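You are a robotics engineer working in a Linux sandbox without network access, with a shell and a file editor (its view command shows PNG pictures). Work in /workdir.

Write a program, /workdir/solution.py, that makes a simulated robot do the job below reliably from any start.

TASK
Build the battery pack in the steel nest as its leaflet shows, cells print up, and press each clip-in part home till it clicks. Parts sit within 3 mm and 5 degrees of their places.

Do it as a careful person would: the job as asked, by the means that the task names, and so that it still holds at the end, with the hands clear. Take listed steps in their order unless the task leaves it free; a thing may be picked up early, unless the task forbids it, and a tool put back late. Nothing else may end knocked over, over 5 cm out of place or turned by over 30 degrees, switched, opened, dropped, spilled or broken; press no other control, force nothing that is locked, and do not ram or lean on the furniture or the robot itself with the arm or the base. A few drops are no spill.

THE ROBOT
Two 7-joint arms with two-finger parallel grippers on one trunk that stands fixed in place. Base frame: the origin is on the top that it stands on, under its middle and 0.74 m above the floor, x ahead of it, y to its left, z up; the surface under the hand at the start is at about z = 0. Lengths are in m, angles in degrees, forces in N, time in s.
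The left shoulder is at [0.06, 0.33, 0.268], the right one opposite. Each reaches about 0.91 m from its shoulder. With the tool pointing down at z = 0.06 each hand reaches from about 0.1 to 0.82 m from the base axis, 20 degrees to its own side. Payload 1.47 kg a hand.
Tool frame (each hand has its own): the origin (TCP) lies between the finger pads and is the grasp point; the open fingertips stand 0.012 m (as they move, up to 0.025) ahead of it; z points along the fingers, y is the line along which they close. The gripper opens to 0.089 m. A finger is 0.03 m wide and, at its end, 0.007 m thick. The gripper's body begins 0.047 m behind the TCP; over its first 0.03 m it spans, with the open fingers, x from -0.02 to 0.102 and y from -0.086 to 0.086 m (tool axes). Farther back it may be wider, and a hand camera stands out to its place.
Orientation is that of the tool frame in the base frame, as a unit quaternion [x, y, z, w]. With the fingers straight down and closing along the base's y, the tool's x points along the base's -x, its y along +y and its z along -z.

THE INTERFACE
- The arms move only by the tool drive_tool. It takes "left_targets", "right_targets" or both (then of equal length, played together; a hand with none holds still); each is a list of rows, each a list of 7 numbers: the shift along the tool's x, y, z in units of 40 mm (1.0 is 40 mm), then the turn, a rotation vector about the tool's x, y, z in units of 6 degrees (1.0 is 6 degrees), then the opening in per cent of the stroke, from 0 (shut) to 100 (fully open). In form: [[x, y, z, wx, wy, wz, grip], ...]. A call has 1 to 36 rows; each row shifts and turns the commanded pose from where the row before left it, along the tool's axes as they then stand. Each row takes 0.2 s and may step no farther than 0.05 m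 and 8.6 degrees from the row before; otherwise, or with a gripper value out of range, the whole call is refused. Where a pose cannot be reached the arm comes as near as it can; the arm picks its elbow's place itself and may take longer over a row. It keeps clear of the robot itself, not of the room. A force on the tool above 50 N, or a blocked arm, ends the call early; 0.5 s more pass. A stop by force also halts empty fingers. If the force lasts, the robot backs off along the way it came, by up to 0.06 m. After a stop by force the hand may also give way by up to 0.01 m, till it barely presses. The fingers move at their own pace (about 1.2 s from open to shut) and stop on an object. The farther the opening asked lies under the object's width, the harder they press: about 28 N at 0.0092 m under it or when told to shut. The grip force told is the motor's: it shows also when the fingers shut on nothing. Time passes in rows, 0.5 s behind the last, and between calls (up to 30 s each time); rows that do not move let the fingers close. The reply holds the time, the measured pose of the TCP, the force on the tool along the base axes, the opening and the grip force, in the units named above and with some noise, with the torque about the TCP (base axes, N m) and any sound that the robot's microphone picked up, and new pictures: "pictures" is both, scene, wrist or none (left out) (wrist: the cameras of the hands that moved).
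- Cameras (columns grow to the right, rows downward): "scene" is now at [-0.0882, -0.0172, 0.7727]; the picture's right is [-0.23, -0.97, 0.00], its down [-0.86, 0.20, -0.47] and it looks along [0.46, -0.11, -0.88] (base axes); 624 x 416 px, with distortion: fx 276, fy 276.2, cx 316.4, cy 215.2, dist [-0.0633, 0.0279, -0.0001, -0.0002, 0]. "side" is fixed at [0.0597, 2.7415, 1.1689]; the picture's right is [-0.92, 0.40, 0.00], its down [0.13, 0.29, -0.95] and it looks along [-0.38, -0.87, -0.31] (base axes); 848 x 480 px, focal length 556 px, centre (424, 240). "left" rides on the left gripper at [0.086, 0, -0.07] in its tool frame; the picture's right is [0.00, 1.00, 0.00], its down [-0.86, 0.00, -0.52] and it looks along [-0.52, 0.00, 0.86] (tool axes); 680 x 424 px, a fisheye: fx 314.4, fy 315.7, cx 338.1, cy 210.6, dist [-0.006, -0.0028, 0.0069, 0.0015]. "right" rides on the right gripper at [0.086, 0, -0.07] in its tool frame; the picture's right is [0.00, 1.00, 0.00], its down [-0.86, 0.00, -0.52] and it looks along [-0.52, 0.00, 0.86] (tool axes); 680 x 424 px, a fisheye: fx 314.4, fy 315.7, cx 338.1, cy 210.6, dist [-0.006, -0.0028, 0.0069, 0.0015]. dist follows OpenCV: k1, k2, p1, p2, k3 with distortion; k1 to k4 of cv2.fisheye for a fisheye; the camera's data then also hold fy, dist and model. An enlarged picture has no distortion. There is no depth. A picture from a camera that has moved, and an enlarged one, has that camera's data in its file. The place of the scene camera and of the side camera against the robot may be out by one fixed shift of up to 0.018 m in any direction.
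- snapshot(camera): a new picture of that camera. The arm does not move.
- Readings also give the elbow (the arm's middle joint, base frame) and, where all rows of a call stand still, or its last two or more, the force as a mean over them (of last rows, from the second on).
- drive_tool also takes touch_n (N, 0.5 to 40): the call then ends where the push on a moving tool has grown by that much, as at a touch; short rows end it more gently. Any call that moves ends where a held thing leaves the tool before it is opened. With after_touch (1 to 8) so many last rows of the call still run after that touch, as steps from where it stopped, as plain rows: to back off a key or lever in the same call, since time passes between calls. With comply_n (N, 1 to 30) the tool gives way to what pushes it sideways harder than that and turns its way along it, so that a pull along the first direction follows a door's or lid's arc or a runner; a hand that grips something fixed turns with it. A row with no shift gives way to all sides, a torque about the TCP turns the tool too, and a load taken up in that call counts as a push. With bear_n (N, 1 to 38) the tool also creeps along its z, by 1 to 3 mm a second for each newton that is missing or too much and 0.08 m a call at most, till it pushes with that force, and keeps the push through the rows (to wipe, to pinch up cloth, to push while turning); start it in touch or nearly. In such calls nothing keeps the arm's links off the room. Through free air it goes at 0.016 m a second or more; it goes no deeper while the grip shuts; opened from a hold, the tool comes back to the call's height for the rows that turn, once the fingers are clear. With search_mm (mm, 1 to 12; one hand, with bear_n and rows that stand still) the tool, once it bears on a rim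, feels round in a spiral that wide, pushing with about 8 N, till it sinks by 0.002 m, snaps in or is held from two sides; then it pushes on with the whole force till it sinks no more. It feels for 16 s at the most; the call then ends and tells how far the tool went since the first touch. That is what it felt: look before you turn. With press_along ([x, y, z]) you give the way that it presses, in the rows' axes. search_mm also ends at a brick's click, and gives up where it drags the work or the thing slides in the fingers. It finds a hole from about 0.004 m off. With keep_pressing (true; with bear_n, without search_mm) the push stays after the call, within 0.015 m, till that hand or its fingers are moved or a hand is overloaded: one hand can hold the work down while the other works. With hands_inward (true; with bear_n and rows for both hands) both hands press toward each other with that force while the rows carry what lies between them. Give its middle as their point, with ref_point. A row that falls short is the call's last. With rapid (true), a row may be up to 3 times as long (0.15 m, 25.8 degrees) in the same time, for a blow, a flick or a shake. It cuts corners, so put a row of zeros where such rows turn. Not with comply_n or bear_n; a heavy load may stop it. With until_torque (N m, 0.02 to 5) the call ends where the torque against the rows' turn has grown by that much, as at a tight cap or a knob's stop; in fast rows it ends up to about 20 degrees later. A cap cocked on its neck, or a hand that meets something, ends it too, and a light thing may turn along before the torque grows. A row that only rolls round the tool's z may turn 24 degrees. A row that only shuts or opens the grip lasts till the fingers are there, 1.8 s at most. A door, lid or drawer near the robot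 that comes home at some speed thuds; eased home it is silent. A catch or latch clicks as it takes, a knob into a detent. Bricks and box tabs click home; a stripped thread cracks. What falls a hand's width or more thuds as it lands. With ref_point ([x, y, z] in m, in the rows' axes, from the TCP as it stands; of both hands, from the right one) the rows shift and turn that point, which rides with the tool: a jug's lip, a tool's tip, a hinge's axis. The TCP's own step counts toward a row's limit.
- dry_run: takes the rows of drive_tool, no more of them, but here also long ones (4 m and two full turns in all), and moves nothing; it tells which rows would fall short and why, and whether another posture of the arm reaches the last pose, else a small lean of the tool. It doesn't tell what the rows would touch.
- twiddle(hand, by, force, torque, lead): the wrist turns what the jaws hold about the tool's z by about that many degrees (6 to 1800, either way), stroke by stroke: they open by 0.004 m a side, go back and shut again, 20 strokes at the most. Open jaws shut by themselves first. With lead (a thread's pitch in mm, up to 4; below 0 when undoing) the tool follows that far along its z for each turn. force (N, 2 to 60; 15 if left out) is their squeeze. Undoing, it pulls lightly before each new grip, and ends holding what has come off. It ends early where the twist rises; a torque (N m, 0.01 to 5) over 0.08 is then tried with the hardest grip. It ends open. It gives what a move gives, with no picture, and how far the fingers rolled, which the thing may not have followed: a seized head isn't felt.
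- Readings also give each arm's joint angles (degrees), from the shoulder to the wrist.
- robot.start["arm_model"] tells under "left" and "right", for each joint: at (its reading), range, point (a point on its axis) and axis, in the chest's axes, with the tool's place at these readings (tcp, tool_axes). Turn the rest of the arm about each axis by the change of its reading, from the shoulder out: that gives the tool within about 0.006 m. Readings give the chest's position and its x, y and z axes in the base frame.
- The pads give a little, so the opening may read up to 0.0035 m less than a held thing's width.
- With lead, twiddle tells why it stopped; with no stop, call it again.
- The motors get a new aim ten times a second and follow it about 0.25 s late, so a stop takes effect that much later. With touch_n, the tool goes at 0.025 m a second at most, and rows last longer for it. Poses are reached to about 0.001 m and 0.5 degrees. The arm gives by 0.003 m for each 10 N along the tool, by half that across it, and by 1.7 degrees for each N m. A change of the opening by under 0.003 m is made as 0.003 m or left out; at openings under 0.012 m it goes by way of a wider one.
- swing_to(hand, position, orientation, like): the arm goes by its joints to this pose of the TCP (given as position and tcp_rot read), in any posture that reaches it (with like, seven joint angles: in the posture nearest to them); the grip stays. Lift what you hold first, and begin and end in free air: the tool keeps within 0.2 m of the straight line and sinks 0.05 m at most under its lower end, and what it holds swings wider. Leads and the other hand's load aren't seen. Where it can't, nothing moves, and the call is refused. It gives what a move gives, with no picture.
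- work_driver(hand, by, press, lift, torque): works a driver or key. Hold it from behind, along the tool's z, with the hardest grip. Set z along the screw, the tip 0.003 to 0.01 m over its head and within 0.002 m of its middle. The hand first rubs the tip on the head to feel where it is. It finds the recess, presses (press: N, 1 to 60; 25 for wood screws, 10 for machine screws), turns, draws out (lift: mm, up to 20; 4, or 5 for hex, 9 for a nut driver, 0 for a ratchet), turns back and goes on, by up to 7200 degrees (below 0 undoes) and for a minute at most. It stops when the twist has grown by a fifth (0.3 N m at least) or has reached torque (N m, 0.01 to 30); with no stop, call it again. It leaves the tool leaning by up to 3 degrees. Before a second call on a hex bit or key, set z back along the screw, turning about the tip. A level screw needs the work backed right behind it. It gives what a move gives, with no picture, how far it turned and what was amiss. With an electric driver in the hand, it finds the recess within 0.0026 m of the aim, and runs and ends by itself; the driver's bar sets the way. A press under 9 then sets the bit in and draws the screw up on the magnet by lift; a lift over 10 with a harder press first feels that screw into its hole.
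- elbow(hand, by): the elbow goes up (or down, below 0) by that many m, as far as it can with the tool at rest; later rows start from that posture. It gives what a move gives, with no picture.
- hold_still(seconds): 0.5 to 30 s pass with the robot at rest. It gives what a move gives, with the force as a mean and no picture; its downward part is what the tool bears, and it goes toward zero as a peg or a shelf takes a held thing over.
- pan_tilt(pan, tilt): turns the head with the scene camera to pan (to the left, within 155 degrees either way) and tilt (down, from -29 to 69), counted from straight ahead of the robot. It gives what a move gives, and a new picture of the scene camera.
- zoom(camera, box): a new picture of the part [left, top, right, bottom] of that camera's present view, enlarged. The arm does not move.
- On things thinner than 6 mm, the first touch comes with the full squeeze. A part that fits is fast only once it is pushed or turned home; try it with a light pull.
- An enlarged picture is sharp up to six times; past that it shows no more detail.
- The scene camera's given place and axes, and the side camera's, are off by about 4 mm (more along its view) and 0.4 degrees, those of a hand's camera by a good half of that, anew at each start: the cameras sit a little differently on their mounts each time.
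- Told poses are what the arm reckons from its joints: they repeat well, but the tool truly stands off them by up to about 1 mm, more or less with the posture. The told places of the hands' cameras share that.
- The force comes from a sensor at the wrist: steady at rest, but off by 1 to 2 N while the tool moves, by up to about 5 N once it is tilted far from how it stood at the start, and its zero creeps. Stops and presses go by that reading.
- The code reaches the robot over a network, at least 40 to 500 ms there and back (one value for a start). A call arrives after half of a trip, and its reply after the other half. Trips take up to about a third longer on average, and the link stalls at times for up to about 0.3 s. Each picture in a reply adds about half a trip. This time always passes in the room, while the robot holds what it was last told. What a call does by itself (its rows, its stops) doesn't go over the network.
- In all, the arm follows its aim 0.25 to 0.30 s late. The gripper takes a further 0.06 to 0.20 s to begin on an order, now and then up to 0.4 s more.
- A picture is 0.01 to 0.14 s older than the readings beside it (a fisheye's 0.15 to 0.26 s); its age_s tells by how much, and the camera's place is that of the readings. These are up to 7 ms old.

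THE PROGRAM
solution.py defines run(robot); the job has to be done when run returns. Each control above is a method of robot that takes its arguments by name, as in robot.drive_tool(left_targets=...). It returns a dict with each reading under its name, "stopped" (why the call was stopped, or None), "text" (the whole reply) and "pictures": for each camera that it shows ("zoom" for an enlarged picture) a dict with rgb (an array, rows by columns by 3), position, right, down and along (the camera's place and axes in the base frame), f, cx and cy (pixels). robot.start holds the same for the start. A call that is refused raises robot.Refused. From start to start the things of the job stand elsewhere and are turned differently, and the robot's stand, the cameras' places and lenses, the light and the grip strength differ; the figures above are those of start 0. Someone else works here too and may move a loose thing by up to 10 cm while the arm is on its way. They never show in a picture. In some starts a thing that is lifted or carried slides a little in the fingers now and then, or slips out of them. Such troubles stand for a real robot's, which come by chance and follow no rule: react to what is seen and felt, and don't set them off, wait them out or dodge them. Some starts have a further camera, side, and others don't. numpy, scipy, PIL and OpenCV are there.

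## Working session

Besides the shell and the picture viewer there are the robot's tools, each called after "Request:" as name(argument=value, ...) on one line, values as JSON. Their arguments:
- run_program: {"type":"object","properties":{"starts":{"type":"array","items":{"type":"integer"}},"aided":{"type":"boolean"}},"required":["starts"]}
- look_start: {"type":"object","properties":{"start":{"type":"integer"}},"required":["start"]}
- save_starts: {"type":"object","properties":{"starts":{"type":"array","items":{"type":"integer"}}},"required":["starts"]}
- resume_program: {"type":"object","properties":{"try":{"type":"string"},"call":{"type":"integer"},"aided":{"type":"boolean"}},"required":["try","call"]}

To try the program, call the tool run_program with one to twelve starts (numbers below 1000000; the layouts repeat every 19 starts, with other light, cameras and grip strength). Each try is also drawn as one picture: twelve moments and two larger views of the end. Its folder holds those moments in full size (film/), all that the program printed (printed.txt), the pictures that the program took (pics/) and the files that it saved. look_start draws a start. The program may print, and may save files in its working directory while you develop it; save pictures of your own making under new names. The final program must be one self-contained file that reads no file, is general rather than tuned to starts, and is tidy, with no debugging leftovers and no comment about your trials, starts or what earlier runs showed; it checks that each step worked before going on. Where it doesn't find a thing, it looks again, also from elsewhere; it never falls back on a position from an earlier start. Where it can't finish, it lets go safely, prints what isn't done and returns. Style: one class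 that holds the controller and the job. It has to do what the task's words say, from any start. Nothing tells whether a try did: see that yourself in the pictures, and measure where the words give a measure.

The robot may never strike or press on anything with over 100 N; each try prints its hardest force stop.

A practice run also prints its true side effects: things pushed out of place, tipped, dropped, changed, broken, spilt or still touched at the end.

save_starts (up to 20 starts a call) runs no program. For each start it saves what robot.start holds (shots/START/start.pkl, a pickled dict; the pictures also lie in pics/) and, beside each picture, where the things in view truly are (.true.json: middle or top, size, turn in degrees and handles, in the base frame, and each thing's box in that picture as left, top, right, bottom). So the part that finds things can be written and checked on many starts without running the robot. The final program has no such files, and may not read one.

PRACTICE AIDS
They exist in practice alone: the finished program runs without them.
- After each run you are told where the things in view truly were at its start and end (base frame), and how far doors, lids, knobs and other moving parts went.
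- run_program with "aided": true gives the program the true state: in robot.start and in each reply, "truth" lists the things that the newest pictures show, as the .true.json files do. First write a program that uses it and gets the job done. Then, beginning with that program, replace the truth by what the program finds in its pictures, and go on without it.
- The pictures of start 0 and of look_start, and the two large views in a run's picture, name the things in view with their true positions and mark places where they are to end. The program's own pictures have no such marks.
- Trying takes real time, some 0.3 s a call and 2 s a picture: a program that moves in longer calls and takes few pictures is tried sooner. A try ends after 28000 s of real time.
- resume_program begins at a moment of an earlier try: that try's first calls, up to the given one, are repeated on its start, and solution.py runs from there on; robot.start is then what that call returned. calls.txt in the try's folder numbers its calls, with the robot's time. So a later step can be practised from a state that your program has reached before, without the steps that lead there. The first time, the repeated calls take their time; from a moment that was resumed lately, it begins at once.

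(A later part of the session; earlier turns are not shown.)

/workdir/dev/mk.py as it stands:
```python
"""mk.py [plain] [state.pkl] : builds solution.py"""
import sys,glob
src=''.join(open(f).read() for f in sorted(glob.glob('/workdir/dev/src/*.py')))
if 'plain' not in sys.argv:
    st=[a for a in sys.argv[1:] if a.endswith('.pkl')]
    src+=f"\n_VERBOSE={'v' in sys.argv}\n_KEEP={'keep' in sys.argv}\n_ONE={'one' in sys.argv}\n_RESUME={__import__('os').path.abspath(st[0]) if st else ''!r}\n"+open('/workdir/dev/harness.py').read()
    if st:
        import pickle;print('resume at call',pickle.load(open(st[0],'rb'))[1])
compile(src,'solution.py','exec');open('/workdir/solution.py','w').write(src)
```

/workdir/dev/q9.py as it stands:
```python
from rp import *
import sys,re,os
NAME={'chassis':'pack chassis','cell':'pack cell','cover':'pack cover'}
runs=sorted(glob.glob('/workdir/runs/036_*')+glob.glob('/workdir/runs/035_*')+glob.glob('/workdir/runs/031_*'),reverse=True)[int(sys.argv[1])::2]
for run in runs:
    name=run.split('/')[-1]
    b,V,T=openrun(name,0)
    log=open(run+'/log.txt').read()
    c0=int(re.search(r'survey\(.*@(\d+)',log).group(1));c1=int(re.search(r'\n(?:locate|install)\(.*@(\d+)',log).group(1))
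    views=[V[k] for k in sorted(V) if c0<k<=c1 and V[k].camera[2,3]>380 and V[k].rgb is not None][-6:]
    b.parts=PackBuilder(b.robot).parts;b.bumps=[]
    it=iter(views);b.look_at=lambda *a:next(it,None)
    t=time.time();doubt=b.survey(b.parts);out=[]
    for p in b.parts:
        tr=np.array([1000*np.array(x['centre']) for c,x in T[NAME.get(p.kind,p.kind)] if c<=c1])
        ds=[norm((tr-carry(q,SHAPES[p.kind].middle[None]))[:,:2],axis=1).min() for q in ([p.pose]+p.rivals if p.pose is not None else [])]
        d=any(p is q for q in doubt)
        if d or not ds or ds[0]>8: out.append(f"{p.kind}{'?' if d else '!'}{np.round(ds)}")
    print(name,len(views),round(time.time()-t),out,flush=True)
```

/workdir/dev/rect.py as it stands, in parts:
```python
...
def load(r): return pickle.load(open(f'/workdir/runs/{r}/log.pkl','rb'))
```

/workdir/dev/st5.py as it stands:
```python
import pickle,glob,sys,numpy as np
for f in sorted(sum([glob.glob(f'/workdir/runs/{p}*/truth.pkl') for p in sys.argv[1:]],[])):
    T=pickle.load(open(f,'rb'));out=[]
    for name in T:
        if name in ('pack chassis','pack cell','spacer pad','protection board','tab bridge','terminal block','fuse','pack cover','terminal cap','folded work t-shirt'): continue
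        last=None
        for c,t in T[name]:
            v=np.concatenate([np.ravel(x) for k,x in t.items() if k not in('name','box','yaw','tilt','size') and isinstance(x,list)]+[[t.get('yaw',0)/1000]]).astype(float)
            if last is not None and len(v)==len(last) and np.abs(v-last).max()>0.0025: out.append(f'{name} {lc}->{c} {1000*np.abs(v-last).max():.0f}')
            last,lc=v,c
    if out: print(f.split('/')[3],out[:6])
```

```bash
cd /workdir/dev; sleep 240; cat o0.txt o1.txt
```

```text
036_start111 6 37 ['cell?[7.]', 'tab bridge?[  1. 176.]']
036_start109 6 35 ['cell?[1. 1.]', 'terminal block?[  2. 348.]']
036_start107 6 32 ['cell?[5.]', 'tab bridge?[  1. 134.]', 'terminal block?[  2. 460.]']
036_start105 6 35 ['cell?[13.]', 'tab bridge?[  1. 226. 480. 169.]']
036_start103 6 39 ['cell?[0. 1.]', 'tab bridge?[  1. 242. 320.]', 'terminal block?[  0. 508.  49.]']
036_start101 6 34 ['cell?[1. 4.]', 'tab bridge?[  2. 189.]']
035_start99 6 38 ['cell?[7.]', 'tab bridge?[  1. 118. 158.]']
035_start97 6 39 ['terminal block?[  1. 194. 503.]']
035_start95 6 43 ['cell?[1. 1.]', 'tab bridge?[  2. 418.]']
035_start93 6 43 ['cell?[1. 1.]', 'tab bridge?[  1. 257. 246.]']
035_start91 6 37 ['cell![23.]', 'tab bridge?[  2. 578.]', 'terminal block?[123.   2.]']
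035_start89 6 37 ['tab bridge?[ 1. 77.]', 'terminal block?[424.   1. 447. 456.]']
031_start87 6 37 ['cell?[3. 4.]', 'tab bridge?[  4. 365.]']
031_start85 6 33 ['cell?[17.]', 'tab bridge?[  2. 305. 316. 254.]', 'terminal block?[ 1. 49.]']
031_start81 6 38 ['cell?[22.]', 'tab bridge?[  0. 302.]']
031_start78 6 38 ['cell?[17.]', 'terminal block?[  1. 177. 477.]']
031_start65 6 40 ['cell?[2. 1.]', 'terminal block?[523.   3.  47.]']
031_start59 6 37 ['cell?[ 1. 17.]', 'cell![17.]', 'tab bridge?[  1. 610. 180.]', 'terminal block?[  1. 194. 504. 479.]']
036_start110 6 38 ['cell?[19.]']
036_start108 6 35 ['terminal block?[  1.  45. 421.]']
036_start106 6 35 ['cell?[2. 3.]']
036_start104 6 34 ['cell?[17.]', 'tab bridge?[  2. 316. 365. 123. 254.]', 'terminal block?[ 1. 48.]']
036_start102 6 40 ['terminal block?[  2. 450.]']
036_start100 6 37 ['cell?[20.]', 'tab bridge?[  0. 128. 219.]', 'terminal block?[ 1. 80.]']
035_start98 6 38 ['cell?[2. 1.]']
035_start96 6 36 ['cell?[1. 1.]', 'tab bridge?[  1. 111.]', 'terminal block?[  0. 109.]']
035_start94 6 37 ['cell?[1. 0.]', 'tab bridge?[  1. 315. 232. 275. 356.]', 'terminal block?[  1. 238.]']
035_start92 6 40 ['cell?[7.]', 'tab bridge?[ 2. 29. 64.]']
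035_start90 6 38 ['cell?[2. 1.]', 'tab bridge?[  1. 219.]', 'terminal block?[ 1. 32.]']
035_start88 6 37 ['cell?[24.]', 'tab bridge?[  2. 135.]']
031_start86 6 35 ['cell?[13.]', 'terminal block?[  1. 141.]']
031_start83 6 38 ['cell?[14.]', 'tab bridge?[  2. 186. 494. 603.  38.]']
031_start80 6 38 ['cell?[11.]', 'tab bridge?[  0. 114. 429.]']
031_start76 6 41 ['cell?[1. 4.]', 'tab bridge?[  2. 417.]']
031_start62 6 38 ['cell![9.]', 'tab bridge?[  1. 660.]', 'terminal block?[ 1. 91.]']
031_start58 6 37 ['tab bridge?[ 2. 65.]']
```

```bash
cd /workdir/dev; pgrep -af q9.py; diff -r src_036 src | grep -c '^[<>]'; python mk.py plain; awk 'length>120' /workdir/solution.py; python -m pyflakes /workdir/solution.py 2>&1 | head; sed -n '/    def doubt/,/    def middle_of/p' src/60_find.py; python mk.py keep; for s in $(seq 112 130); do echo -n "$s:$((s%19)) "; done
```

```text
83
python3.13: No module named pyflakes
    def doubt(self, part, place):
        """What speaks against the part's lying there: looks in vain, something much like it, or the place itself."""
        doubles = [self.middle_of(other) for other in self.parts
                   if other is not part and other.kind == part.kind and other.pose is not None and not other.home]
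        doubles += [carry(self.board, np.array([at]))[0] for at in LOOKALIKES.get(part.kind, [])]
        in_vain, alike_there = (sum(norm((place - other)[:2]) < 0.4 * SHAPES[part.kind].size for other in others)
                                for others in (part.missed_at, doubles))
        remote = inside(planes_of(placed(OUTSKIRTS, self.board)), np.array([[*place[:2], 40]]))[0]
        return 0.3 * in_vain + 10 * alike_there + 0.4 * remote

    def spot(self, part, views, places):
        """Looks for the part round the places, in pictures from above. False if it stays in doubt.

        The likeliest rough pose becomes the part's, and those that are nearly as likely are kept as its rivals.
        """
        shape, ranked, tried = SHAPES[part.kind], [], []
        for place, view in self.leads(part, views, places):
            repeats = sum(norm(place - other) < 0.4 * shape.size for other in tried)
            if len(tried) < 9 + 2 * len(part.missed_at) and repeats < 2 and self.doubt(part, place) < 1:
                tried.append(place)
                match = self.identify(part, [view], place, 4 + shape.size / 6, 8)
                doubt = self.doubt(part, carry(match.pose, shape.middle[None])[0])
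                if match.merit > 0.15 and match.colour > 0.2 and doubt < 1:
                    ranked.append((match.merit + match.colour - doubt, match.pose))
        ranked.sort(key=lambda entry: -entry[0])
        part.rivals = []
        for rank, where in ranked:
            middles = carry(np.array([where, *part.rivals]), shape.middle[None])[:, 0]
            if rank > ranked[0][0] - 0.35 and np.all(norm((middles[1:] - middles[0])[:, :2], axis=1) > shape.size / 2):
                part.rivals.append(where)
        part.pose = part.rivals.pop(0) if ranked else None
        return bool(ranked) and ranked[0][0] > 1.7 and not part.rivals

    def middle_of(self, part):
112:17 113:18 114:0 115:1 116:2 117:3 118:4 119:5 120:6 121:7 122:8 123:9 124:10 125:11 126:12 127:13 128:14 129:15 130:16 
```

Request:
run_program(starts=[112,113,114,115,116,117,118,119,120,121,122,123], aided=true)

```text
start 112: the program ran to its end; ended at 1510 s after 723 calls; force stops 0; side effects: none; picture: runs/037_start112/film.png
truly, at the start (base frame, m): pack chassis middle [0.177, -0.005, 0.022], turned 33.0 degrees; pack cell middle [0.108, -0.468, 0.005], turned -131.0 degrees; spacer pad middle [0.433, -0.265, 0.01], turned 45.0 degrees; pack cell middle [0.299, -0.341, 0.013], turned -90.0 degrees; protection board middle [0.447, -0.34, 0.021], turned -90.0 degrees; tab bridge middle [0.062, -0.221, 0.005], turned 30.0 degrees; terminal block middle [0.313, -0.406, 0.014], turned -156.0 degrees; fuse middle [0.398, -0.463, 0.009], turned -90.0 degrees; pack cover middle [0.34, 0.025, 0.023], turned -90.0 degrees; terminal cap middle [0.34, -0.469, 0.011], turned -117.0 degrees; work t-shirt middle [0.134, -0.644, 0.046], its own corners (two of the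 hem, then the upper outer ends) [[0.092, -0.741, 0.002], [0.11, -0.71, 0.002], [0.173, -0.741, 0.031], [0.16, -0.739, 0.004]], the middle of its top edge [0.156, -0.585, 0.079], 12% lying open; pack kit board middle [0.335, -0.18, 0.008], turned -90.0 degrees; assembly nest middle [0.27, -0.18, 0.018], turned -90.0 degrees; new anvil middle [0.365, 0.15, 0.019], turned -90.0 degrees; pack leaflet middle [0.626, -0.202, 0.133], turned -93.0 degrees; anvil holder middle [0.365, 0.15, 0.005], turned -90.0 degrees
truly, at the end (base frame, m): pack chassis middle [0.271, -0.179, 0.038], turned -90.0 degrees; pack cell middle [0.272, -0.154, 0.051], turned -90.0 degrees; spacer pad middle [0.271, -0.151, 0.043], turned 90.0 degrees; pack cell middle [0.271, -0.154, 0.036], turned -90.0 degrees; protection board middle [0.271, -0.227, 0.039], turned -90.0 degrees; tab bridge middle [0.271, -0.202, 0.043], turned -90.0 degrees; terminal block middle [0.271, -0.235, 0.053], turned -90.0 degrees; fuse middle [0.271, -0.218, 0.047], turned 89.0 degrees; pack cover middle [0.271, -0.179, 0.046], turned -90.0 degrees; terminal cap middle [0.271, -0.235, 0.068], turned -89.0 degrees; work t-shirt middle [0.133, -0.643, 0.045], its own corners (two of the hem, then the upper outer ends) [[0.092, -0.741, 0.002], [0.11, -0.71, 0.002], [0.173, -0.74, 0.031], [0.16, -0.739, 0.004]], the middle of its top edge [0.153, -0.582, 0.075], 12% lying open; folded work t-shirt middle [0.124, -0.929, 0.029], turned -89.0 degrees; folded work t-shirt middle [0.141, -0.924, 0.009], turned -91.0 degrees
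calls 723 real 2834s home 10

start 113: the program ran to its end; ended at 1423 s after 810 calls; force stops 0; side effects: none; picture: runs/037_start113/film.png
truly, at the start (base frame, m): pack chassis middle [0.293, -0.074, 0.023], turned 9.0 degrees; pack cell middle [0.197, -0.456, 0.013], turned -57.0 degrees; spacer pad middle [0.431, -0.149, 0.01], turned 161.0 degrees; pack cell middle [0.299, -0.441, 0.013], turned -90.0 degrees; protection board middle [0.447, -0.44, 0.021], turned -90.0 degrees; tab bridge middle [0.062, -0.479, 0.005], turned 96.0 degrees; terminal block middle [0.178, -0.304, 0.011], turned -179.0 degrees; fuse middle [0.326, -0.56, 0.011], turned -109.0 degrees; pack cover middle [0.404, -0.31, 0.023], turned 49.0 degrees; terminal cap middle [0.418, -0.556, 0.014], turned -44.0 degrees; new anvil middle [0.365, 0.05, 0.019], turned -90.0 degrees; work t-shirt middle [0.134, -0.744, 0.046], its own corners (two of the hem, then the upper outer ends) [[0.092, -0.841, 0.002], [0.11, -0.81, 0.002], [0.173, -0.841, 0.031], [0.16, -0.839, 0.004]], the middle of its top edge [0.156, -0.685, 0.079], 12% lying open; anvil holder middle [0.365, 0.05, 0.005], turned -90.0 degrees; stop bar middle [0.293, 0.2, 0.096], turned -90.0 degrees; upper die shoe middle [0.287, 0.2, 0.073], turned -90.0 degrees; knurled nut middle [0.242, 0.2, 0.055], turned -90.0 degrees
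truly, at the end (base frame, m): pack chassis middle [0.271, -0.28, 0.038], turned -90.0 degrees; pack cell middle [0.271, -0.255, 0.051], turned -90.0 degrees; spacer pad middle [0.271, -0.252, 0.043], turned 90.0 degrees; pack cell middle [0.272, -0.255, 0.036], turned -90.0 degrees; protection board middle [0.271, -0.328, 0.039], turned -90.0 degrees; tab bridge middle [0.271, -0.302, 0.043], turned -90.0 degrees; terminal block middle [0.271, -0.336, 0.053], turned 90.0 degrees; fuse middle [0.271, -0.319, 0.047], turned 90.0 degrees; pack cover middle [0.271, -0.28, 0.046], turned -90.0 degrees; terminal cap middle [0.271, -0.336, 0.068], turned -90.0 degrees; work t-shirt middle [0.134, -0.744, 0.046], its own corners (two of the hem, then the upper outer ends) [[0.092, -0.841, 0.002], [0.11, -0.81, 0.002], [0.173, -0.841, 0.03], [0.16, -0.839, 0.004]], the middle of its top edge [0.156, -0.685, 0.079], 12% lying open; folded work t-shirt middle [0.124, -1.029, 0.029], turned -89.0 degrees; folded work t-shirt middle [0.141, -1.024, 0.009], turned -91.0 degrees
calls 810 real 2198s home 10

start 114: the program ran to its end; ended at 1810 s after 877 calls; force stops 0; side effects: none; picture: runs/037_start114/film.png
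truly, at the start (base frame, m): pack chassis middle [0.26, 0.115, 0.023], turned -90.0 degrees; pack cell middle [0.242, -0.384, 0.009], turned -169.0 degrees; spacer pad middle [0.379, -0.159, 0.01], turned -165.0 degrees; pack cell middle [0.299, -0.241, 0.013], turned -90.0 degrees; protection board middle [0.447, -0.24, 0.021], turned -90.0 degrees; tab bridge middle [0.127, -0.209, 0.005], turned 111.0 degrees; terminal block middle [0.324, -0.327, 0.014], turned 154.0 degrees; fuse middle [0.411, -0.355, 0.011], turned -96.0 degrees; pack cover middle [0.437, 0.092, 0.023], turned 149.0 degrees; terminal cap middle [0.447, -0.315, 0.014], turned 17.0 degrees; work t-shirt middle [0.134, -0.544, 0.046], its own corners (two of the hem, then the upper outer ends) [[0.092, -0.641, 0.002], [0.11, -0.61, 0.002], [0.173, -0.641, 0.031], [0.16, -0.639, 0.004]], the middle of its top edge [0.156, -0.485, 0.079], 12% lying open; new anvil middle [0.365, 0.25, 0.019], turned -90.0 degrees; pack leaflet middle [0.643, -0.128, 0.133], turned -86.0 degrees; pack kit board middle [0.335, -0.08, 0.008], turned -90.0 degrees; folded work t-shirt middle [0.124, -0.829, 0.029], turned -89.0 degrees; anvil holder middle [0.365, 0.25, 0.005], turned -90.0 degrees
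truly, at the end (base frame, m): pack chassis middle [0.271, -0.079, 0.038], turned -90.0 degrees; pack cell middle [0.272, -0.053, 0.036], turned -90.0 degrees; spacer pad middle [0.272, -0.05, 0.043], turned -90.0 degrees; pack cell middle [0.272, -0.053, 0.051], turned -90.0 degrees; protection board middle [0.272, -0.127, 0.039], turned -90.0 degrees; terminal block middle [0.272, -0.135, 0.053], turned -90.0 degrees; fuse middle [0.272, -0.117, 0.048], turned 89.0 degrees; pack cover middle [0.271, -0.079, 0.046], turned -90.0 degrees; terminal cap middle [0.272, -0.135, 0.068], turned 90.0 degrees; folded work t-shirt middle [0.124, -0.829, 0.029], turned -89.0 degrees; work t-shirt middle [0.134, -0.544, 0.046], its own corners (two of the hem, then the upper outer ends) [[0.092, -0.641, 0.002], [0.11, -0.61, 0.002], [0.173, -0.641, 0.031], [0.16, -0.639, 0.004]], the middle of its top edge [0.156, -0.485, 0.079], 12% lying open; folded work t-shirt middle [0.141, -0.824, 0.009], turned -91.0 degrees; stop bar middle [0.293, 0.4, 0.096], turned -90.0 degrees; upper die shoe middle [0.287, 0.4, 0.073], turned -90.0 degrees; knurled nut middle [0.242, 0.4, 0.055], turned -90.0 degrees; burnt anvil middle [0.385, 0.52, 0.014], turned -90.0 degrees
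calls 877 real 2545s home 10

start 115: the program ran to its end; ended at 1704 s after 992 calls; force stops 0; side effects: none; picture: runs/037_start115/film.png
truly, at the start (base frame, m): pack chassis middle [0.217, 0.191, 0.023], turned -117.0 degrees; pack cell middle [0.143, -0.141, 0.005], turned -84.0 degrees; spacer pad middle [0.384, -0.214, 0.018], turned -84.0 degrees; pack cell middle [0.299, -0.241, 0.013], turned -90.0 degrees; protection board middle [0.447, -0.24, 0.021], turned -90.0 degrees; tab bridge middle [0.245, -0.277, 0.013], turned -71.0 degrees; terminal block middle [0.388, -0.368, 0.012], turned -90.0 degrees; fuse middle [0.346, -0.305, 0.011], turned 43.0 degrees; pack cover middle [0.451, 0.055, 0.023], turned 80.0 degrees; terminal cap middle [0.5, -0.35, 0.01], turned 121.0 degrees; pack leaflet middle [0.648, -0.05, 0.133], turned -88.0 degrees; pack kit board middle [0.335, -0.08, 0.008], turned -90.0 degrees; new anvil middle [0.365, 0.25, 0.019], turned -90.0 degrees; anvil holder middle [0.365, 0.25, 0.005], turned -90.0 degrees; assembly nest middle [0.27, -0.08, 0.018], turned -90.0 degrees; die leaflet middle [0.604, 0.4, 0.133], turned -90.0 degrees
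truly, at the end (base frame, m): pack chassis middle [0.271, -0.079, 0.038], turned -90.0 degrees; pack cell middle [0.272, -0.053, 0.036], turned -90.0 degrees; spacer pad middle [0.272, -0.05, 0.043], turned -90.0 degrees; pack cell middle [0.272, -0.053, 0.051], turned -90.0 degrees; protection board middle [0.271, -0.127, 0.039], turned -90.0 degrees; tab bridge middle [0.271, -0.101, 0.043], turned -90.0 degrees; terminal block middle [0.271, -0.135, 0.053], turned 90.0 degrees; fuse middle [0.271, -0.118, 0.047], turned 90.0 degrees; pack cover middle [0.271, -0.079, 0.046], turned -90.0 degrees; terminal cap middle [0.271, -0.135, 0.068], turned -90.0 degrees; folded work t-shirt middle [0.124, -0.829, 0.029], turned -89.0 degrees; work t-shirt middle [0.134, -0.544, 0.046], its own corners (two of the hem, then the upper outer ends) [[0.092, -0.641, 0.002], [0.11, -0.61, 0.002], [0.174, -0.641, 0.031], [0.16, -0.639, 0.004]], the middle of its top edge [0.156, -0.485, 0.079], 12% lying open; folded work t-shirt middle [0.141, -0.824, 0.009], turned -91.0 degrees; stop bar middle [0.293, 0.4, 0.096], turned -90.0 degrees; upper die shoe middle [0.287, 0.4, 0.073], turned -90.0 degrees; knurled nut middle [0.242, 0.4, 0.055], turned -90.0 degrees
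calls 992 real 2441s home 10

start 116: the program ran to its end; ended at 1781 s after 936 calls; force stops 0; side effects: none; picture: runs/037_start116/film.png
truly, at the start (base frame, m): pack chassis middle [0.239, 0.192, 0.023], turned 119.0 degrees; pack cell middle [0.111, -0.16, 0.005], turned 85.0 degrees; spacer pad middle [0.452, -0.081, 0.01], turned 10.0 degrees; pack cell middle [0.299, -0.241, 0.013], turned -90.0 degrees; protection board middle [0.447, -0.24, 0.021], turned -90.0 degrees; tab bridge middle [0.246, -0.348, 0.013], turned -129.0 degrees; terminal block middle [0.48, -0.329, 0.014], turned -4.0 degrees; fuse middle [0.203, -0.11, 0.011], turned 167.0 degrees; pack cover middle [0.451, 0.104, 0.023], turned -90.0 degrees; terminal cap middle [0.44, -0.33, 0.014], turned -90.0 degrees; new anvil middle [0.365, 0.25, 0.019], turned -90.0 degrees; pack kit board middle [0.335, -0.08, 0.008], turned -90.0 degrees; anvil holder middle [0.365, 0.25, 0.005], turned -90.0 degrees; assembly nest middle [0.27, -0.08, 0.018], turned -90.0 degrees; pack leaflet middle [0.646, -0.163, 0.133], turned -92.0 degrees; stop bar middle [0.293, 0.4, 0.096], turned -90.0 degrees
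truly, at the end (base frame, m): pack chassis middle [0.271, -0.079, 0.038], turned -90.0 degrees; pack cell middle [0.271, -0.054, 0.051], turned -90.0 degrees; spacer pad middle [0.271, -0.051, 0.043], turned -90.0 degrees; pack cell middle [0.271, -0.054, 0.036], turned -90.0 degrees; protection board middle [0.271, -0.127, 0.039], turned -90.0 degrees; tab bridge middle [0.271, -0.101, 0.043], turned -90.0 degrees; terminal block middle [0.271, -0.135, 0.053], turned -90.0 degrees; fuse middle [0.271, -0.118, 0.047], turned 90.0 degrees; pack cover middle [0.271, -0.079, 0.046], turned -90.0 degrees; terminal cap middle [0.271, -0.135, 0.068], turned -90.0 degrees; folded work t-shirt middle [0.124, -0.829, 0.029], turned -89.0 degrees; work t-shirt middle [0.134, -0.544, 0.046], its own corners (two of the hem, then the upper outer ends) [[0.092, -0.641, 0.002], [0.11, -0.61, 0.002], [0.174, -0.641, 0.031], [0.16, -0.639, 0.004]], the middle of its top edge [0.156, -0.485, 0.079], 12% lying open; folded work t-shirt middle [0.141, -0.824, 0.009], turned -91.0 degrees; stop bar middle [0.293, 0.4, 0.096], turned -90.0 degrees; upper die shoe middle [0.287, 0.4, 0.073], turned -90.0 degrees; knurled nut middle [0.242, 0.4, 0.055], turned -90.0 degrees
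calls 936 real 2532s home 10

start 117: the program ran to its end; ended at 1432 s after 869 calls; force stops 0; side effects: none; picture: runs/037_start117/film.png
truly, at the start (base frame, m): pack chassis middle [0.191, 0.074, 0.023], turned 165.0 degrees; pack cell middle [0.112, -0.194, 0.005], turned -110.0 degrees; spacer pad middle [0.353, -0.285, 0.015], turned 58.0 degrees; pack cell middle [0.299, -0.291, 0.013], turned -90.0 degrees; protection board middle [0.447, -0.29, 0.021], turned -90.0 degrees; tab bridge middle [0.232, -0.301, 0.013], turned -174.0 degrees; terminal block middle [0.453, -0.36, 0.014], turned -162.0 degrees; fuse middle [0.191, -0.162, 0.011], turned -159.0 degrees; pack cover middle [0.442, -0.153, 0.023], turned 148.0 degrees; terminal cap middle [0.409, -0.396, 0.014], turned -174.0 degrees; pack kit board middle [0.335, -0.13, 0.008], turned -90.0 degrees; assembly nest middle [0.27, -0.13, 0.018], turned -90.0 degrees; pack leaflet middle [0.659, -0.136, 0.133], turned -92.0 degrees; new anvil middle [0.365, 0.2, 0.019], turned -90.0 degrees; anvil holder middle [0.365, 0.2, 0.005], turned -90.0 degrees; work t-shirt middle [0.134, -0.594, 0.046], its own corners (two of the hem, then the upper outer ends) [[0.092, -0.691, 0.002], [0.11, -0.66, 0.002], [0.173, -0.691, 0.031], [0.16, -0.689, 0.004]], the middle of its top edge [0.156, -0.535, 0.079], 12% lying open
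truly, at the end (base frame, m): pack chassis middle [0.271, -0.129, 0.038], turned -90.0 degrees; pack cell middle [0.271, -0.104, 0.051], turned -90.0 degrees; spacer pad middle [0.271, -0.101, 0.043], turned 90.0 degrees; pack cell middle [0.272, -0.104, 0.036], turned -90.0 degrees; protection board middle [0.271, -0.177, 0.039], turned -90.0 degrees; tab bridge middle [0.271, -0.151, 0.043], turned -90.0 degrees; terminal block middle [0.271, -0.185, 0.053], turned -89.0 degrees; fuse middle [0.271, -0.168, 0.047], turned 90.0 degrees; pack cover middle [0.271, -0.129, 0.046], turned -90.0 degrees; terminal cap middle [0.271, -0.185, 0.068], turned -89.0 degrees; work t-shirt middle [0.134, -0.594, 0.046], its own corners (two of the hem, then the upper outer ends) [[0.092, -0.691, 0.002], [0.11, -0.66, 0.002], [0.173, -0.691, 0.031], [0.16, -0.689, 0.004]], the middle of its top edge [0.156, -0.535, 0.079], 12% lying open; folded work t-shirt middle [0.124, -0.879, 0.029], turned -89.0 degrees; folded work t-shirt middle [0.141, -0.874, 0.009], turned -91.0 degrees
calls 869 real 2198s home 10

start 118: the program ran to its end; ended at 1222 s after 676 calls; force stops 0; side effects: none; picture: runs/037_start118/film.png
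truly, at the start (base frame, m): pack chassis middle [0.175, 0.112, 0.022], turned -45.0 degrees; pack cell middle [0.159, -0.115, 0.01], turned 160.0 degrees; spacer pad middle [0.448, -0.074, 0.01], turned -79.0 degrees; pack cell middle [0.299, -0.241, 0.013], turned -90.0 degrees; protection board middle [0.447, -0.24, 0.021], turned -90.0 degrees; tab bridge middle [0.224, -0.244, 0.013], turned -141.0 degrees; terminal block middle [0.367, -0.33, 0.025], turned -90.0 degrees; fuse middle [0.496, -0.322, 0.003], turned 86.0 degrees; pack cover middle [0.382, 0.068, 0.023], turned 165.0 degrees; terminal cap middle [0.419, -0.337, 0.014], turned 25.0 degrees; pack leaflet middle [0.628, -0.153, 0.133], turned -89.0 degrees; pack kit board middle [0.335, -0.08, 0.008], turned -90.0 degrees; assembly nest middle [0.27, -0.08, 0.018], turned -90.0 degrees; new anvil middle [0.365, 0.25, 0.019], turned -90.0 degrees; anvil holder middle [0.365, 0.25, 0.005], turned -90.0 degrees; stop bar middle [0.293, 0.4, 0.096], turned -90.0 degrees
truly, at the end (base frame, m): pack chassis middle [0.271, -0.079, 0.038], turned -90.0 degrees; pack cell middle [0.271, -0.055, 0.051], turned -90.0 degrees; spacer pad middle [0.271, -0.051, 0.043], turned -90.0 degrees; pack cell middle [0.271, -0.054, 0.036], turned -90.0 degrees; protection board middle [0.271, -0.127, 0.039], turned -90.0 degrees; tab bridge middle [0.271, -0.102, 0.043], turned -90.0 degrees; terminal block middle [0.271, -0.135, 0.053], turned -90.0 degrees; fuse middle [0.271, -0.118, 0.047], turned 90.0 degrees; pack cover middle [0.271, -0.079, 0.046], turned -90.0 degrees; terminal cap middle [0.271, -0.135, 0.068], turned 90.0 degrees; folded work t-shirt middle [0.124, -0.829, 0.029], turned -89.0 degrees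; folded work t-shirt middle [0.141, -0.824, 0.009], turned -91.0 degrees; work t-shirt middle [0.129, -0.537, 0.04], its own corners (two of the hem, then the upper outer ends) [[0.092, -0.641, 0.002], [0.11, -0.61, 0.002], [0.175, -0.637, 0.035], [0.16, -0.638, 0.007]], the middle of its top edge [0.156, -0.467, 0.061], 14% lying open; stop bar middle [0.293, 0.4, 0.096], turned -90.0 degrees; upper die shoe middle [0.287, 0.4, 0.073], turned -90.0 degrees; knurled nut middle [0.242, 0.4, 0.055], turned -90.0 degrees
calls 676 real 2783s home 10

start 119: the program ran to its end; ended at 1638 s after 935 calls; force stops 0; side effects: none; picture: runs/037_start119/film.png
truly, at the start (base frame, m): pack chassis middle [0.207, -0.088, 0.023], turned 46.0 degrees; pack cell middle [0.17, -0.458, 0.011], turned -169.0 degrees; spacer pad middle [0.404, -0.217, 0.01], turned 93.0 degrees; pack cell middle [0.299, -0.441, 0.013], turned -90.0 degrees; protection board middle [0.447, -0.44, 0.021], turned -90.0 degrees; tab bridge middle [0.073, -0.489, 0.005], turned 173.0 degrees; terminal block middle [0.371, -0.565, 0.012], turned -90.0 degrees; fuse middle [0.304, -0.547, 0.011], turned -96.0 degrees; pack cover middle [0.385, -0.071, 0.023], turned -23.0 degrees; terminal cap middle [0.495, -0.526, 0.01], turned 152.0 degrees; work t-shirt middle [0.134, -0.744, 0.046], its own corners (two of the hem, then the upper outer ends) [[0.092, -0.841, 0.002], [0.11, -0.81, 0.002], [0.173, -0.841, 0.031], [0.16, -0.839, 0.004]], the middle of its top edge [0.156, -0.685, 0.079], 12% lying open; new anvil middle [0.365, 0.05, 0.019], turned -90.0 degrees; anvil holder middle [0.365, 0.05, 0.005], turned -90.0 degrees; die leaflet middle [0.604, 0.2, 0.133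], turned -90.0 degrees; stop bar middle [0.293, 0.2, 0.096], turned -90.0 degrees; pack leaflet middle [0.62, -0.25, 0.133], turned -89.0 degrees
truly, at the end (base frame, m): pack chassis middle [0.271, -0.279, 0.038], turned -90.0 degrees; pack cell middle [0.272, -0.255, 0.051], turned -90.0 degrees; spacer pad middle [0.272, -0.252, 0.043], turned 90.0 degrees; pack cell middle [0.272, -0.254, 0.036], turned -90.0 degrees; protection board middle [0.271, -0.327, 0.039], turned -90.0 degrees; tab bridge middle [0.271, -0.302, 0.043], turned -90.0 degrees; terminal block middle [0.271, -0.335, 0.053], turned -90.0 degrees; fuse middle [0.271, -0.318, 0.047], turned -90.0 degrees; pack cover middle [0.271, -0.279, 0.046], turned -90.0 degrees; terminal cap middle [0.271, -0.335, 0.068], turned -89.0 degrees; work t-shirt middle [0.134, -0.744, 0.046], its own corners (two of the hem, then the upper outer ends) [[0.092, -0.841, 0.002], [0.11, -0.81, 0.002], [0.173, -0.841, 0.031], [0.16, -0.839, 0.004]], the middle of its top edge [0.156, -0.685, 0.079], 12% lying open; folded work t-shirt middle [0.124, -1.029, 0.029], turned -89.0 degrees; folded work t-shirt middle [0.141, -1.024, 0.009], turned -91.0 degrees
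calls 935 real 2382s home 10

start 120: the program ran to its end; ended at 1797 s after 943 calls; force stops 0; side effects: none; picture: runs/037_start120/film.png
truly, at the start (base frame, m): pack chassis middle [0.164, 0.087, 0.023], turned 77.0 degrees; pack cell middle [0.165, -0.26, 0.013], turned -15.0 degrees; spacer pad middle [0.38, -0.221, 0.01], turned 89.0 degrees; pack cell middle [0.296, -0.426, 0.01], turned -170.0 degrees; protection board middle [0.397, -0.29, 0.021], turned -90.0 degrees; tab bridge middle [0.14, -0.392, 0.013], turned 168.0 degrees; terminal block middle [0.379, -0.421, 0.011], turned -90.0 degrees; fuse middle [0.278, -0.371, 0.011], turned -142.0 degrees; pack cover middle [0.332, -0.017, 0.023], turned -91.0 degrees; terminal cap middle [0.426, -0.417, 0.011], turned -40.0 degrees; work t-shirt middle [0.084, -0.594, 0.046], its own corners (two of the hem, then the upper outer ends) [[0.042, -0.691, 0.002], [0.06, -0.66, 0.002], [0.123, -0.691, 0.031], [0.11, -0.689, 0.004]], the middle of its top edge [0.106, -0.535, 0.079], 12% lying open; pack leaflet middle [0.582, -0.202, 0.133], turned -87.0 degrees; folded work t-shirt middle [0.074, -0.879, 0.029], turned -89.0 degrees; folded work t-shirt middle [0.091, -0.874, 0.009], turned -91.0 degrees; pack kit board middle [0.285, -0.13, 0.008], turned -90.0 degrees; new anvil middle [0.315, 0.2, 0.019], turned -90.0 degrees
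truly, at the end (base frame, m): pack chassis middle [0.22, -0.129, 0.038], turned -90.0 degrees; pack cell middle [0.219, -0.103, 0.051], turned -90.0 degrees; spacer pad middle [0.219, -0.1, 0.043], turned 90.0 degrees; pack cell middle [0.22, -0.103, 0.036], turned -90.0 degrees; protection board middle [0.22, -0.177, 0.039], turned -90.0 degrees; tab bridge middle [0.22, -0.151, 0.043], turned -90.0 degrees; terminal block middle [0.22, -0.185, 0.053], turned 90.0 degrees; fuse middle [0.22, -0.168, 0.047], turned 91.0 degrees; pack cover middle [0.22, -0.129, 0.046], turned -90.0 degrees; terminal cap middle [0.22, -0.185, 0.069], turned -90.0 degrees; work t-shirt middle [0.085, -0.59, 0.042], its own corners (two of the hem, then the upper outer ends) [[0.042, -0.691, 0.002], [0.06, -0.66, 0.002], [0.127, -0.69, 0.035], [0.11, -0.689, 0.004]], the middle of its top edge [0.108, -0.52, 0.051], 14% lying open; folded work t-shirt middle [0.074, -0.879, 0.029], turned -89.0 degrees; folded work t-shirt middle [0.091, -0.874, 0.009], turned -91.0 degrees; burnt anvil middle [0.335, 0.47, 0.014], turned -90.0 degrees; stop bar middle [0.243, 0.35, 0.096], turned -90.0 degrees; upper die shoe middle [0.237, 0.35, 0.073], turned -90.0 degrees
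calls 943 real 3267s home 10

start 121: the program ran to its end; ended at 1748 s after 1058 calls; force stops 0; side effects: none; picture: runs/037_start121/film.png
truly, at the start (base frame, m): pack chassis middle [0.2, 0.113, 0.023], turned -112.0 degrees; pack cell middle [0.136, -0.211, 0.005], turned 169.0 degrees; spacer pad middle [0.365, -0.196, 0.016], turned -53.0 degrees; pack cell middle [0.299, -0.241, 0.013], turned -90.0 degrees; protection board middle [0.447, -0.24, 0.021], turned -90.0 degrees; tab bridge middle [0.195, -0.313, 0.013], turned 178.0 degrees; terminal block middle [0.462, -0.367, 0.012], turned -90.0 degrees; fuse middle [0.319, -0.336, 0.011], turned 68.0 degrees; pack cover middle [0.45, 0.033, 0.023], turned -72.0 degrees; terminal cap middle [0.494, -0.319, 0.01], turned -152.0 degrees; pack leaflet middle [0.645, -0.127, 0.133], turned -87.0 degrees; new anvil middle [0.365, 0.25, 0.019], turned -90.0 degrees; anvil holder middle [0.365, 0.25, 0.005], turned -90.0 degrees; pack kit board middle [0.335, -0.08, 0.008], turned -90.0 degrees; die leaflet middle [0.604, 0.4, 0.133], turned -90.0 degrees; assembly nest middle [0.27, -0.08, 0.018], turned -90.0 degrees
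truly, at the end (base frame, m): pack chassis middle [0.271, -0.078, 0.038], turned -90.0 degrees; pack cell middle [0.271, -0.053, 0.051], turned -90.0 degrees; spacer pad middle [0.271, -0.05, 0.043], turned -90.0 degrees; pack cell middle [0.271, -0.053, 0.036], turned -90.0 degrees; protection board middle [0.271, -0.126, 0.039], turned -90.0 degrees; terminal block middle [0.271, -0.134, 0.053], turned -90.0 degrees; fuse middle [0.271, -0.117, 0.047], turned 90.0 degrees; pack cover middle [0.271, -0.078, 0.046], turned -90.0 degrees; terminal cap middle [0.271, -0.134, 0.068], turned 90.0 degrees; folded work t-shirt middle [0.124, -0.829, 0.029], turned -89.0 degrees; work t-shirt middle [0.134, -0.544, 0.046], its own corners (two of the hem, then the upper outer ends) [[0.092, -0.641, 0.002], [0.11, -0.61, 0.002], [0.174, -0.641, 0.031], [0.16, -0.639, 0.004]], the middle of its top edge [0.156, -0.485, 0.079], 12% lying open; folded work t-shirt middle [0.141, -0.824, 0.009], turned -91.0 degrees; stop bar middle [0.293, 0.4, 0.096], turned -90.0 degrees; upper die shoe middle [0.287, 0.4, 0.073], turned -90.0 degrees; knurled nut middle [0.242, 0.4, 0.055], turned -90.0 degrees; burnt anvil middle [0.385, 0.52, 0.014], turned -90.0 degrees
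calls 1058 real 2675s home 10

start 122: the program ran to its end; ended at 1481 s after 730 calls; force stops 0; side effects: none; picture: runs/037_start122/film.png
truly, at the start (base frame, m): pack chassis middle [0.279, 0.216, 0.022], turned 118.0 degrees; pack cell middle [0.02, -0.196, 0.005], turned -86.0 degrees; spacer pad middle [0.403, -0.12, 0.01], turned 152.0 degrees; pack cell middle [0.299, -0.241, 0.013], turned -90.0 degrees; protection board middle [0.447, -0.24, 0.021], turned -90.0 degrees; tab bridge middle [0.094, -0.121, 0.005], turned 172.0 degrees; terminal block middle [0.331, -0.349, 0.014], turned -134.0 degrees; fuse middle [0.385, -0.359, 0.011], turned -105.0 degrees; pack cover middle [0.419, 0.088, 0.023], turned -114.0 degrees; terminal cap middle [0.427, -0.308, 0.014], turned -54.0 degrees; pack kit board middle [0.335, -0.08, 0.008], turned -90.0 degrees; pack leaflet middle [0.618, -0.178, 0.133], turned -88.0 degrees; new anvil middle [0.365, 0.25, 0.019], turned -90.0 degrees; assembly nest middle [0.27, -0.08, 0.018], turned -90.0 degrees; anvil holder middle [0.365, 0.25, 0.005], turned -90.0 degrees; die leaflet middle [0.604, 0.4, 0.133], turned -90.0 degrees
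truly, at the end (base frame, m): pack chassis middle [0.271, -0.079, 0.038], turned -90.0 degrees; spacer pad middle [0.272, -0.051, 0.043], turned 90.0 degrees; pack cell middle [0.272, -0.054, 0.051], turned -90.0 degrees; protection board middle [0.271, -0.127, 0.039], turned -90.0 degrees; terminal block middle [0.271, -0.135, 0.053], turned -90.0 degrees; fuse middle [0.271, -0.118, 0.047], turned -90.0 degrees; pack cover middle [0.271, -0.079, 0.046], turned -90.0 degrees; terminal cap middle [0.271, -0.135, 0.068], turned -90.0 degrees; folded work t-shirt middle [0.124, -0.829, 0.029], turned -89.0 degrees; work t-shirt middle [0.134, -0.544, 0.046], its own corners (two of the hem, then the upper outer ends) [[0.092, -0.641, 0.002], [0.11, -0.61, 0.002], [0.174, -0.641, 0.031], [0.16, -0.639, 0.004]], the middle of its top edge [0.156, -0.485, 0.079], 12% lying open; folded work t-shirt middle [0.141, -0.824, 0.009], turned -91.0 degrees; stop bar middle [0.293, 0.4, 0.096], turned -90.0 degrees; upper die shoe middle [0.287, 0.4, 0.073], turned -90.0 degrees; burnt anvil middle [0.385, 0.52, 0.014], turned -90.0 degrees; keeper plate middle [0.259, 0.4, 0.044], turned -90.0 degrees
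calls 730 real 2161s home 10

start 123: the program ran to its end; ended at 2636 s after 1385 calls; force stops 0; side effects: none; picture: runs/037_start123/film.png
truly, at the start (base frame, m): pack chassis middle [0.26, -0.136, 0.023], turned -74.0 degrees; pack cell middle [0.046, -0.575, 0.005], turned -12.0 degrees; spacer pad middle [0.362, -0.578, 0.016], turned 1.0 degrees; pack cell middle [0.299, -0.541, 0.013], turned -90.0 degrees; protection board middle [0.447, -0.54, 0.021], turned -90.0 degrees; tab bridge middle [0.031, -0.445, 0.005], turned -16.0 degrees; terminal block middle [0.394, -0.674, 0.006], turned 171.0 degrees; fuse middle [0.338, -0.651, 0.011], turned 6.0 degrees; pack cover middle [0.443, -0.365, 0.023], turned -120.0 degrees; terminal cap middle [0.473, -0.691, 0.006], turned -84.0 degrees; new anvil middle [0.365, -0.05, 0.019], turned -90.0 degrees; anvil holder middle [0.365, -0.05, 0.005], turned -90.0 degrees; die leaflet middle [0.604, 0.1, 0.133], turned -90.0 degrees; stop bar middle [0.293, 0.1, 0.096], turned -90.0 degrees; upper die shoe middle [0.287, 0.1, 0.073], turned -90.0 degrees; work t-shirt middle [0.134, -0.844, 0.046], its own corners (two of the hem, then the upper outer ends) [[0.092, -0.941, 0.002], [0.11, -0.91, 0.002], [0.173, -0.941, 0.031], [0.16, -0.939, 0.004]], the middle of its top edge [0.156, -0.785, 0.079], 12% lying open
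truly, at the end (base frame, m): pack chassis middle [0.271, -0.38, 0.038], turned -90.0 degrees; spacer pad middle [0.272, -0.352, 0.043], turned 90.0 degrees; pack cell middle [0.272, -0.355, 0.036], turned -90.0 degrees; protection board middle [0.271, -0.428, 0.039], turned -90.0 degrees; terminal block middle [0.271, -0.436, 0.053], turned -90.0 degrees; fuse middle [0.271, -0.419, 0.047], turned 89.0 degrees; pack cover middle [0.271, -0.38, 0.046], turned -90.0 degrees; terminal cap middle [0.271, -0.436, 0.068], turned 90.0 degrees; work t-shirt middle [0.134, -0.844, 0.046], its own corners (two of the hem, then the upper outer ends) [[0.092, -0.941, 0.002], [0.11, -0.91, 0.002], [0.173, -0.941, 0.031], [0.16, -0.939, 0.004]], the middle of its top edge [0.156, -0.785, 0.079], 12% lying open
calls 1385 real 3340s home 10
```

```bash
cd /workdir/dev; for r in /workdir/runs/037_*; do echo $(basename $r) elbow $(grep -c ELBOW $r/log.txt) follow $(grep -c "<follow_nest" $r/log.txt) snaps $(grep -c "heard" $r/log.txt) left $(grep -c "held thing left" $r/log.txt) pickfail $(grep -c "<pick -> False" $r/log.txt) surveys $(grep -c "<survey" $r/log.txt) plans $(grep -c "best_plan" $r/log.txt); done; python st5.py 037; grep "heard" /workdir/runs/037_start114/log.txt | cut -c1-200; grep "heard" /workdir/runs/037_start120/log.txt | cut -c1-200; python - <<'EOF'
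import pickle
T=pickle.load(open('/workdir/runs/037_start123/truth.pkl','rb'))
print([(c,t['centre'],t['yaw'],t['tilt']) for c,t in T['pack cell'][-6:]])
print([(c,t['centre'],t['yaw'],t['tilt']) for c,t in T['tab bridge'][-2:]])
T=pickle.load(open('/workdir/runs/037_start114/truth.pkl','rb'))
print([(c,t['centre'],t['foot_top_z'],t['tilt']) for c,t in T['fuse'][-3:]])
EOF
```

```text
037_start112 elbow 12 follow 0 snaps 6 left 0 pickfail 0 surveys 1 plans 13
037_start113 elbow 7 follow 2 snaps 6 left 2 pickfail 0 surveys 1 plans 13
037_start114 elbow 0 follow 5 snaps 6 left 0 pickfail 1 surveys 1 plans 15
037_start115 elbow 0 follow 6 snaps 6 left 2 pickfail 0 surveys 2 plans 16
037_start116 elbow 0 follow 5 snaps 6 left 2 pickfail 0 surveys 2 plans 15
037_start117 elbow 0 follow 2 snaps 6 left 1 pickfail 0 surveys 1 plans 16
037_start118 elbow 15 follow 0 snaps 6 left 0 pickfail 0 surveys 1 plans 12
037_start119 elbow 9 follow 3 snaps 6 left 2 pickfail 0 surveys 1 plans 16
037_start120 elbow 14 follow 5 snaps 7 left 0 pickfail 2 surveys 1 plans 15
037_start121 elbow 0 follow 4 snaps 6 left 0 pickfail 0 surveys 1 plans 17
037_start122 elbow 0 follow 1 snaps 6 left 1 pickfail 0 surveys 1 plans 13
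037_start123 elbow 0 follow 10 snaps 6 left 6 pickfail 3 surveys 2 plans 25
037_start112 ['work t-shirt 487->518 8']
037_start118 ['work t-shirt 318->358 205']
037_start120 ['work t-shirt 306->339 12', 'work t-shirt 421->422 28', 'work t-shirt 426->435 8']
    #188 drive {} p[ 269.3 -120.3   67.7] F[-2.8 -5.3 33.8] gap0.0 g22  ['heard: snap']
    #501 drive {} p[ 269.  -102.5   77.8] F[-2.7 -4.6 20.6] gap0.0 g22  ['heard: snap']
    #576 drive {} p[ 269.7 -136.1   93. ] F[-1.  -4.5 27.3] gap0.0 g22  ['heard: snap']
    #741 drive {} p[ 270.4 -110.2   80.9] F[ 0.3 -0.6 14.3] gap0.0 g22  ['heard: snap']
    #804 drive {} p[270.5 -79.4  84.3] F[-1.1 -4.9 24.2] gap0.0 g22  ['heard: snap']
    #864 drive {} p[ 271.2 -135.1   96.9] F[-2.5 -4.4 17.2] gap0.0 g22  ['heard: snap']
    #176 drive {} p[ 220.  -169.    67.9] F[-3.4 -3.  25.3] gap0.0 g23  ['heard: snap']
    #608 drive {} p[ 220.4 -151.8   78.5] F[-0.4 -2.1 14.1] gap0.0 g22  ['heard: snap']
    #676 drive {} p[ 220.7 -186.3   93.1] F[ 0.1 -0.6 19.1] gap0.0 g23  ['heard: snap']
    #784 drive {} p[ 220.2 -160.4   80.2] F[ 2.  -1.  16.8] gap0.0 g22  ['heard: snap']
      #830 drive {} p[ 219.5 -126.2   83.9] F[0.9 0.5 0.1] gap53.9 g16  ['heard: pop']
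    #870 drive {} p[ 221.4 -130.3   84.7] F[ 0.4 -4.4 21.4] gap0.0 g22  ['heard: snap']
    #930 drive {} p[ 221.  -185.5   97.8] F[-1.4 -2.  19.4] gap0.0 g22  ['heard: snap']
[(1383, [0.271, -0.355, 0.051], -91.0, 0), (1383, [0.272, -0.355, 0.036], -90.0, 0), (1384, [0.271, -0.355, 0.051], -91.0, 0), (1384, [0.272, -0.355, 0.036], -90.0, 0), (1385, [0.271, -0.355, 0.051], -91.0, 0), (1385, [0.272, -0.355, 0.036], -90.0, 0)]
[(1384, [0.271, -0.402, 0.043], -90.0, 0), (1385, [0.271, -0.402, 0.043], -90.0, 0)]
[(875, [0.272, -0.117, 0.048], [0.038, 0.057], 1), (876, [0.272, -0.117, 0.048], [0.038, 0.057], 1), (877, [0.272, -0.117, 0.048], [0.038, 0.057], 1)]
```

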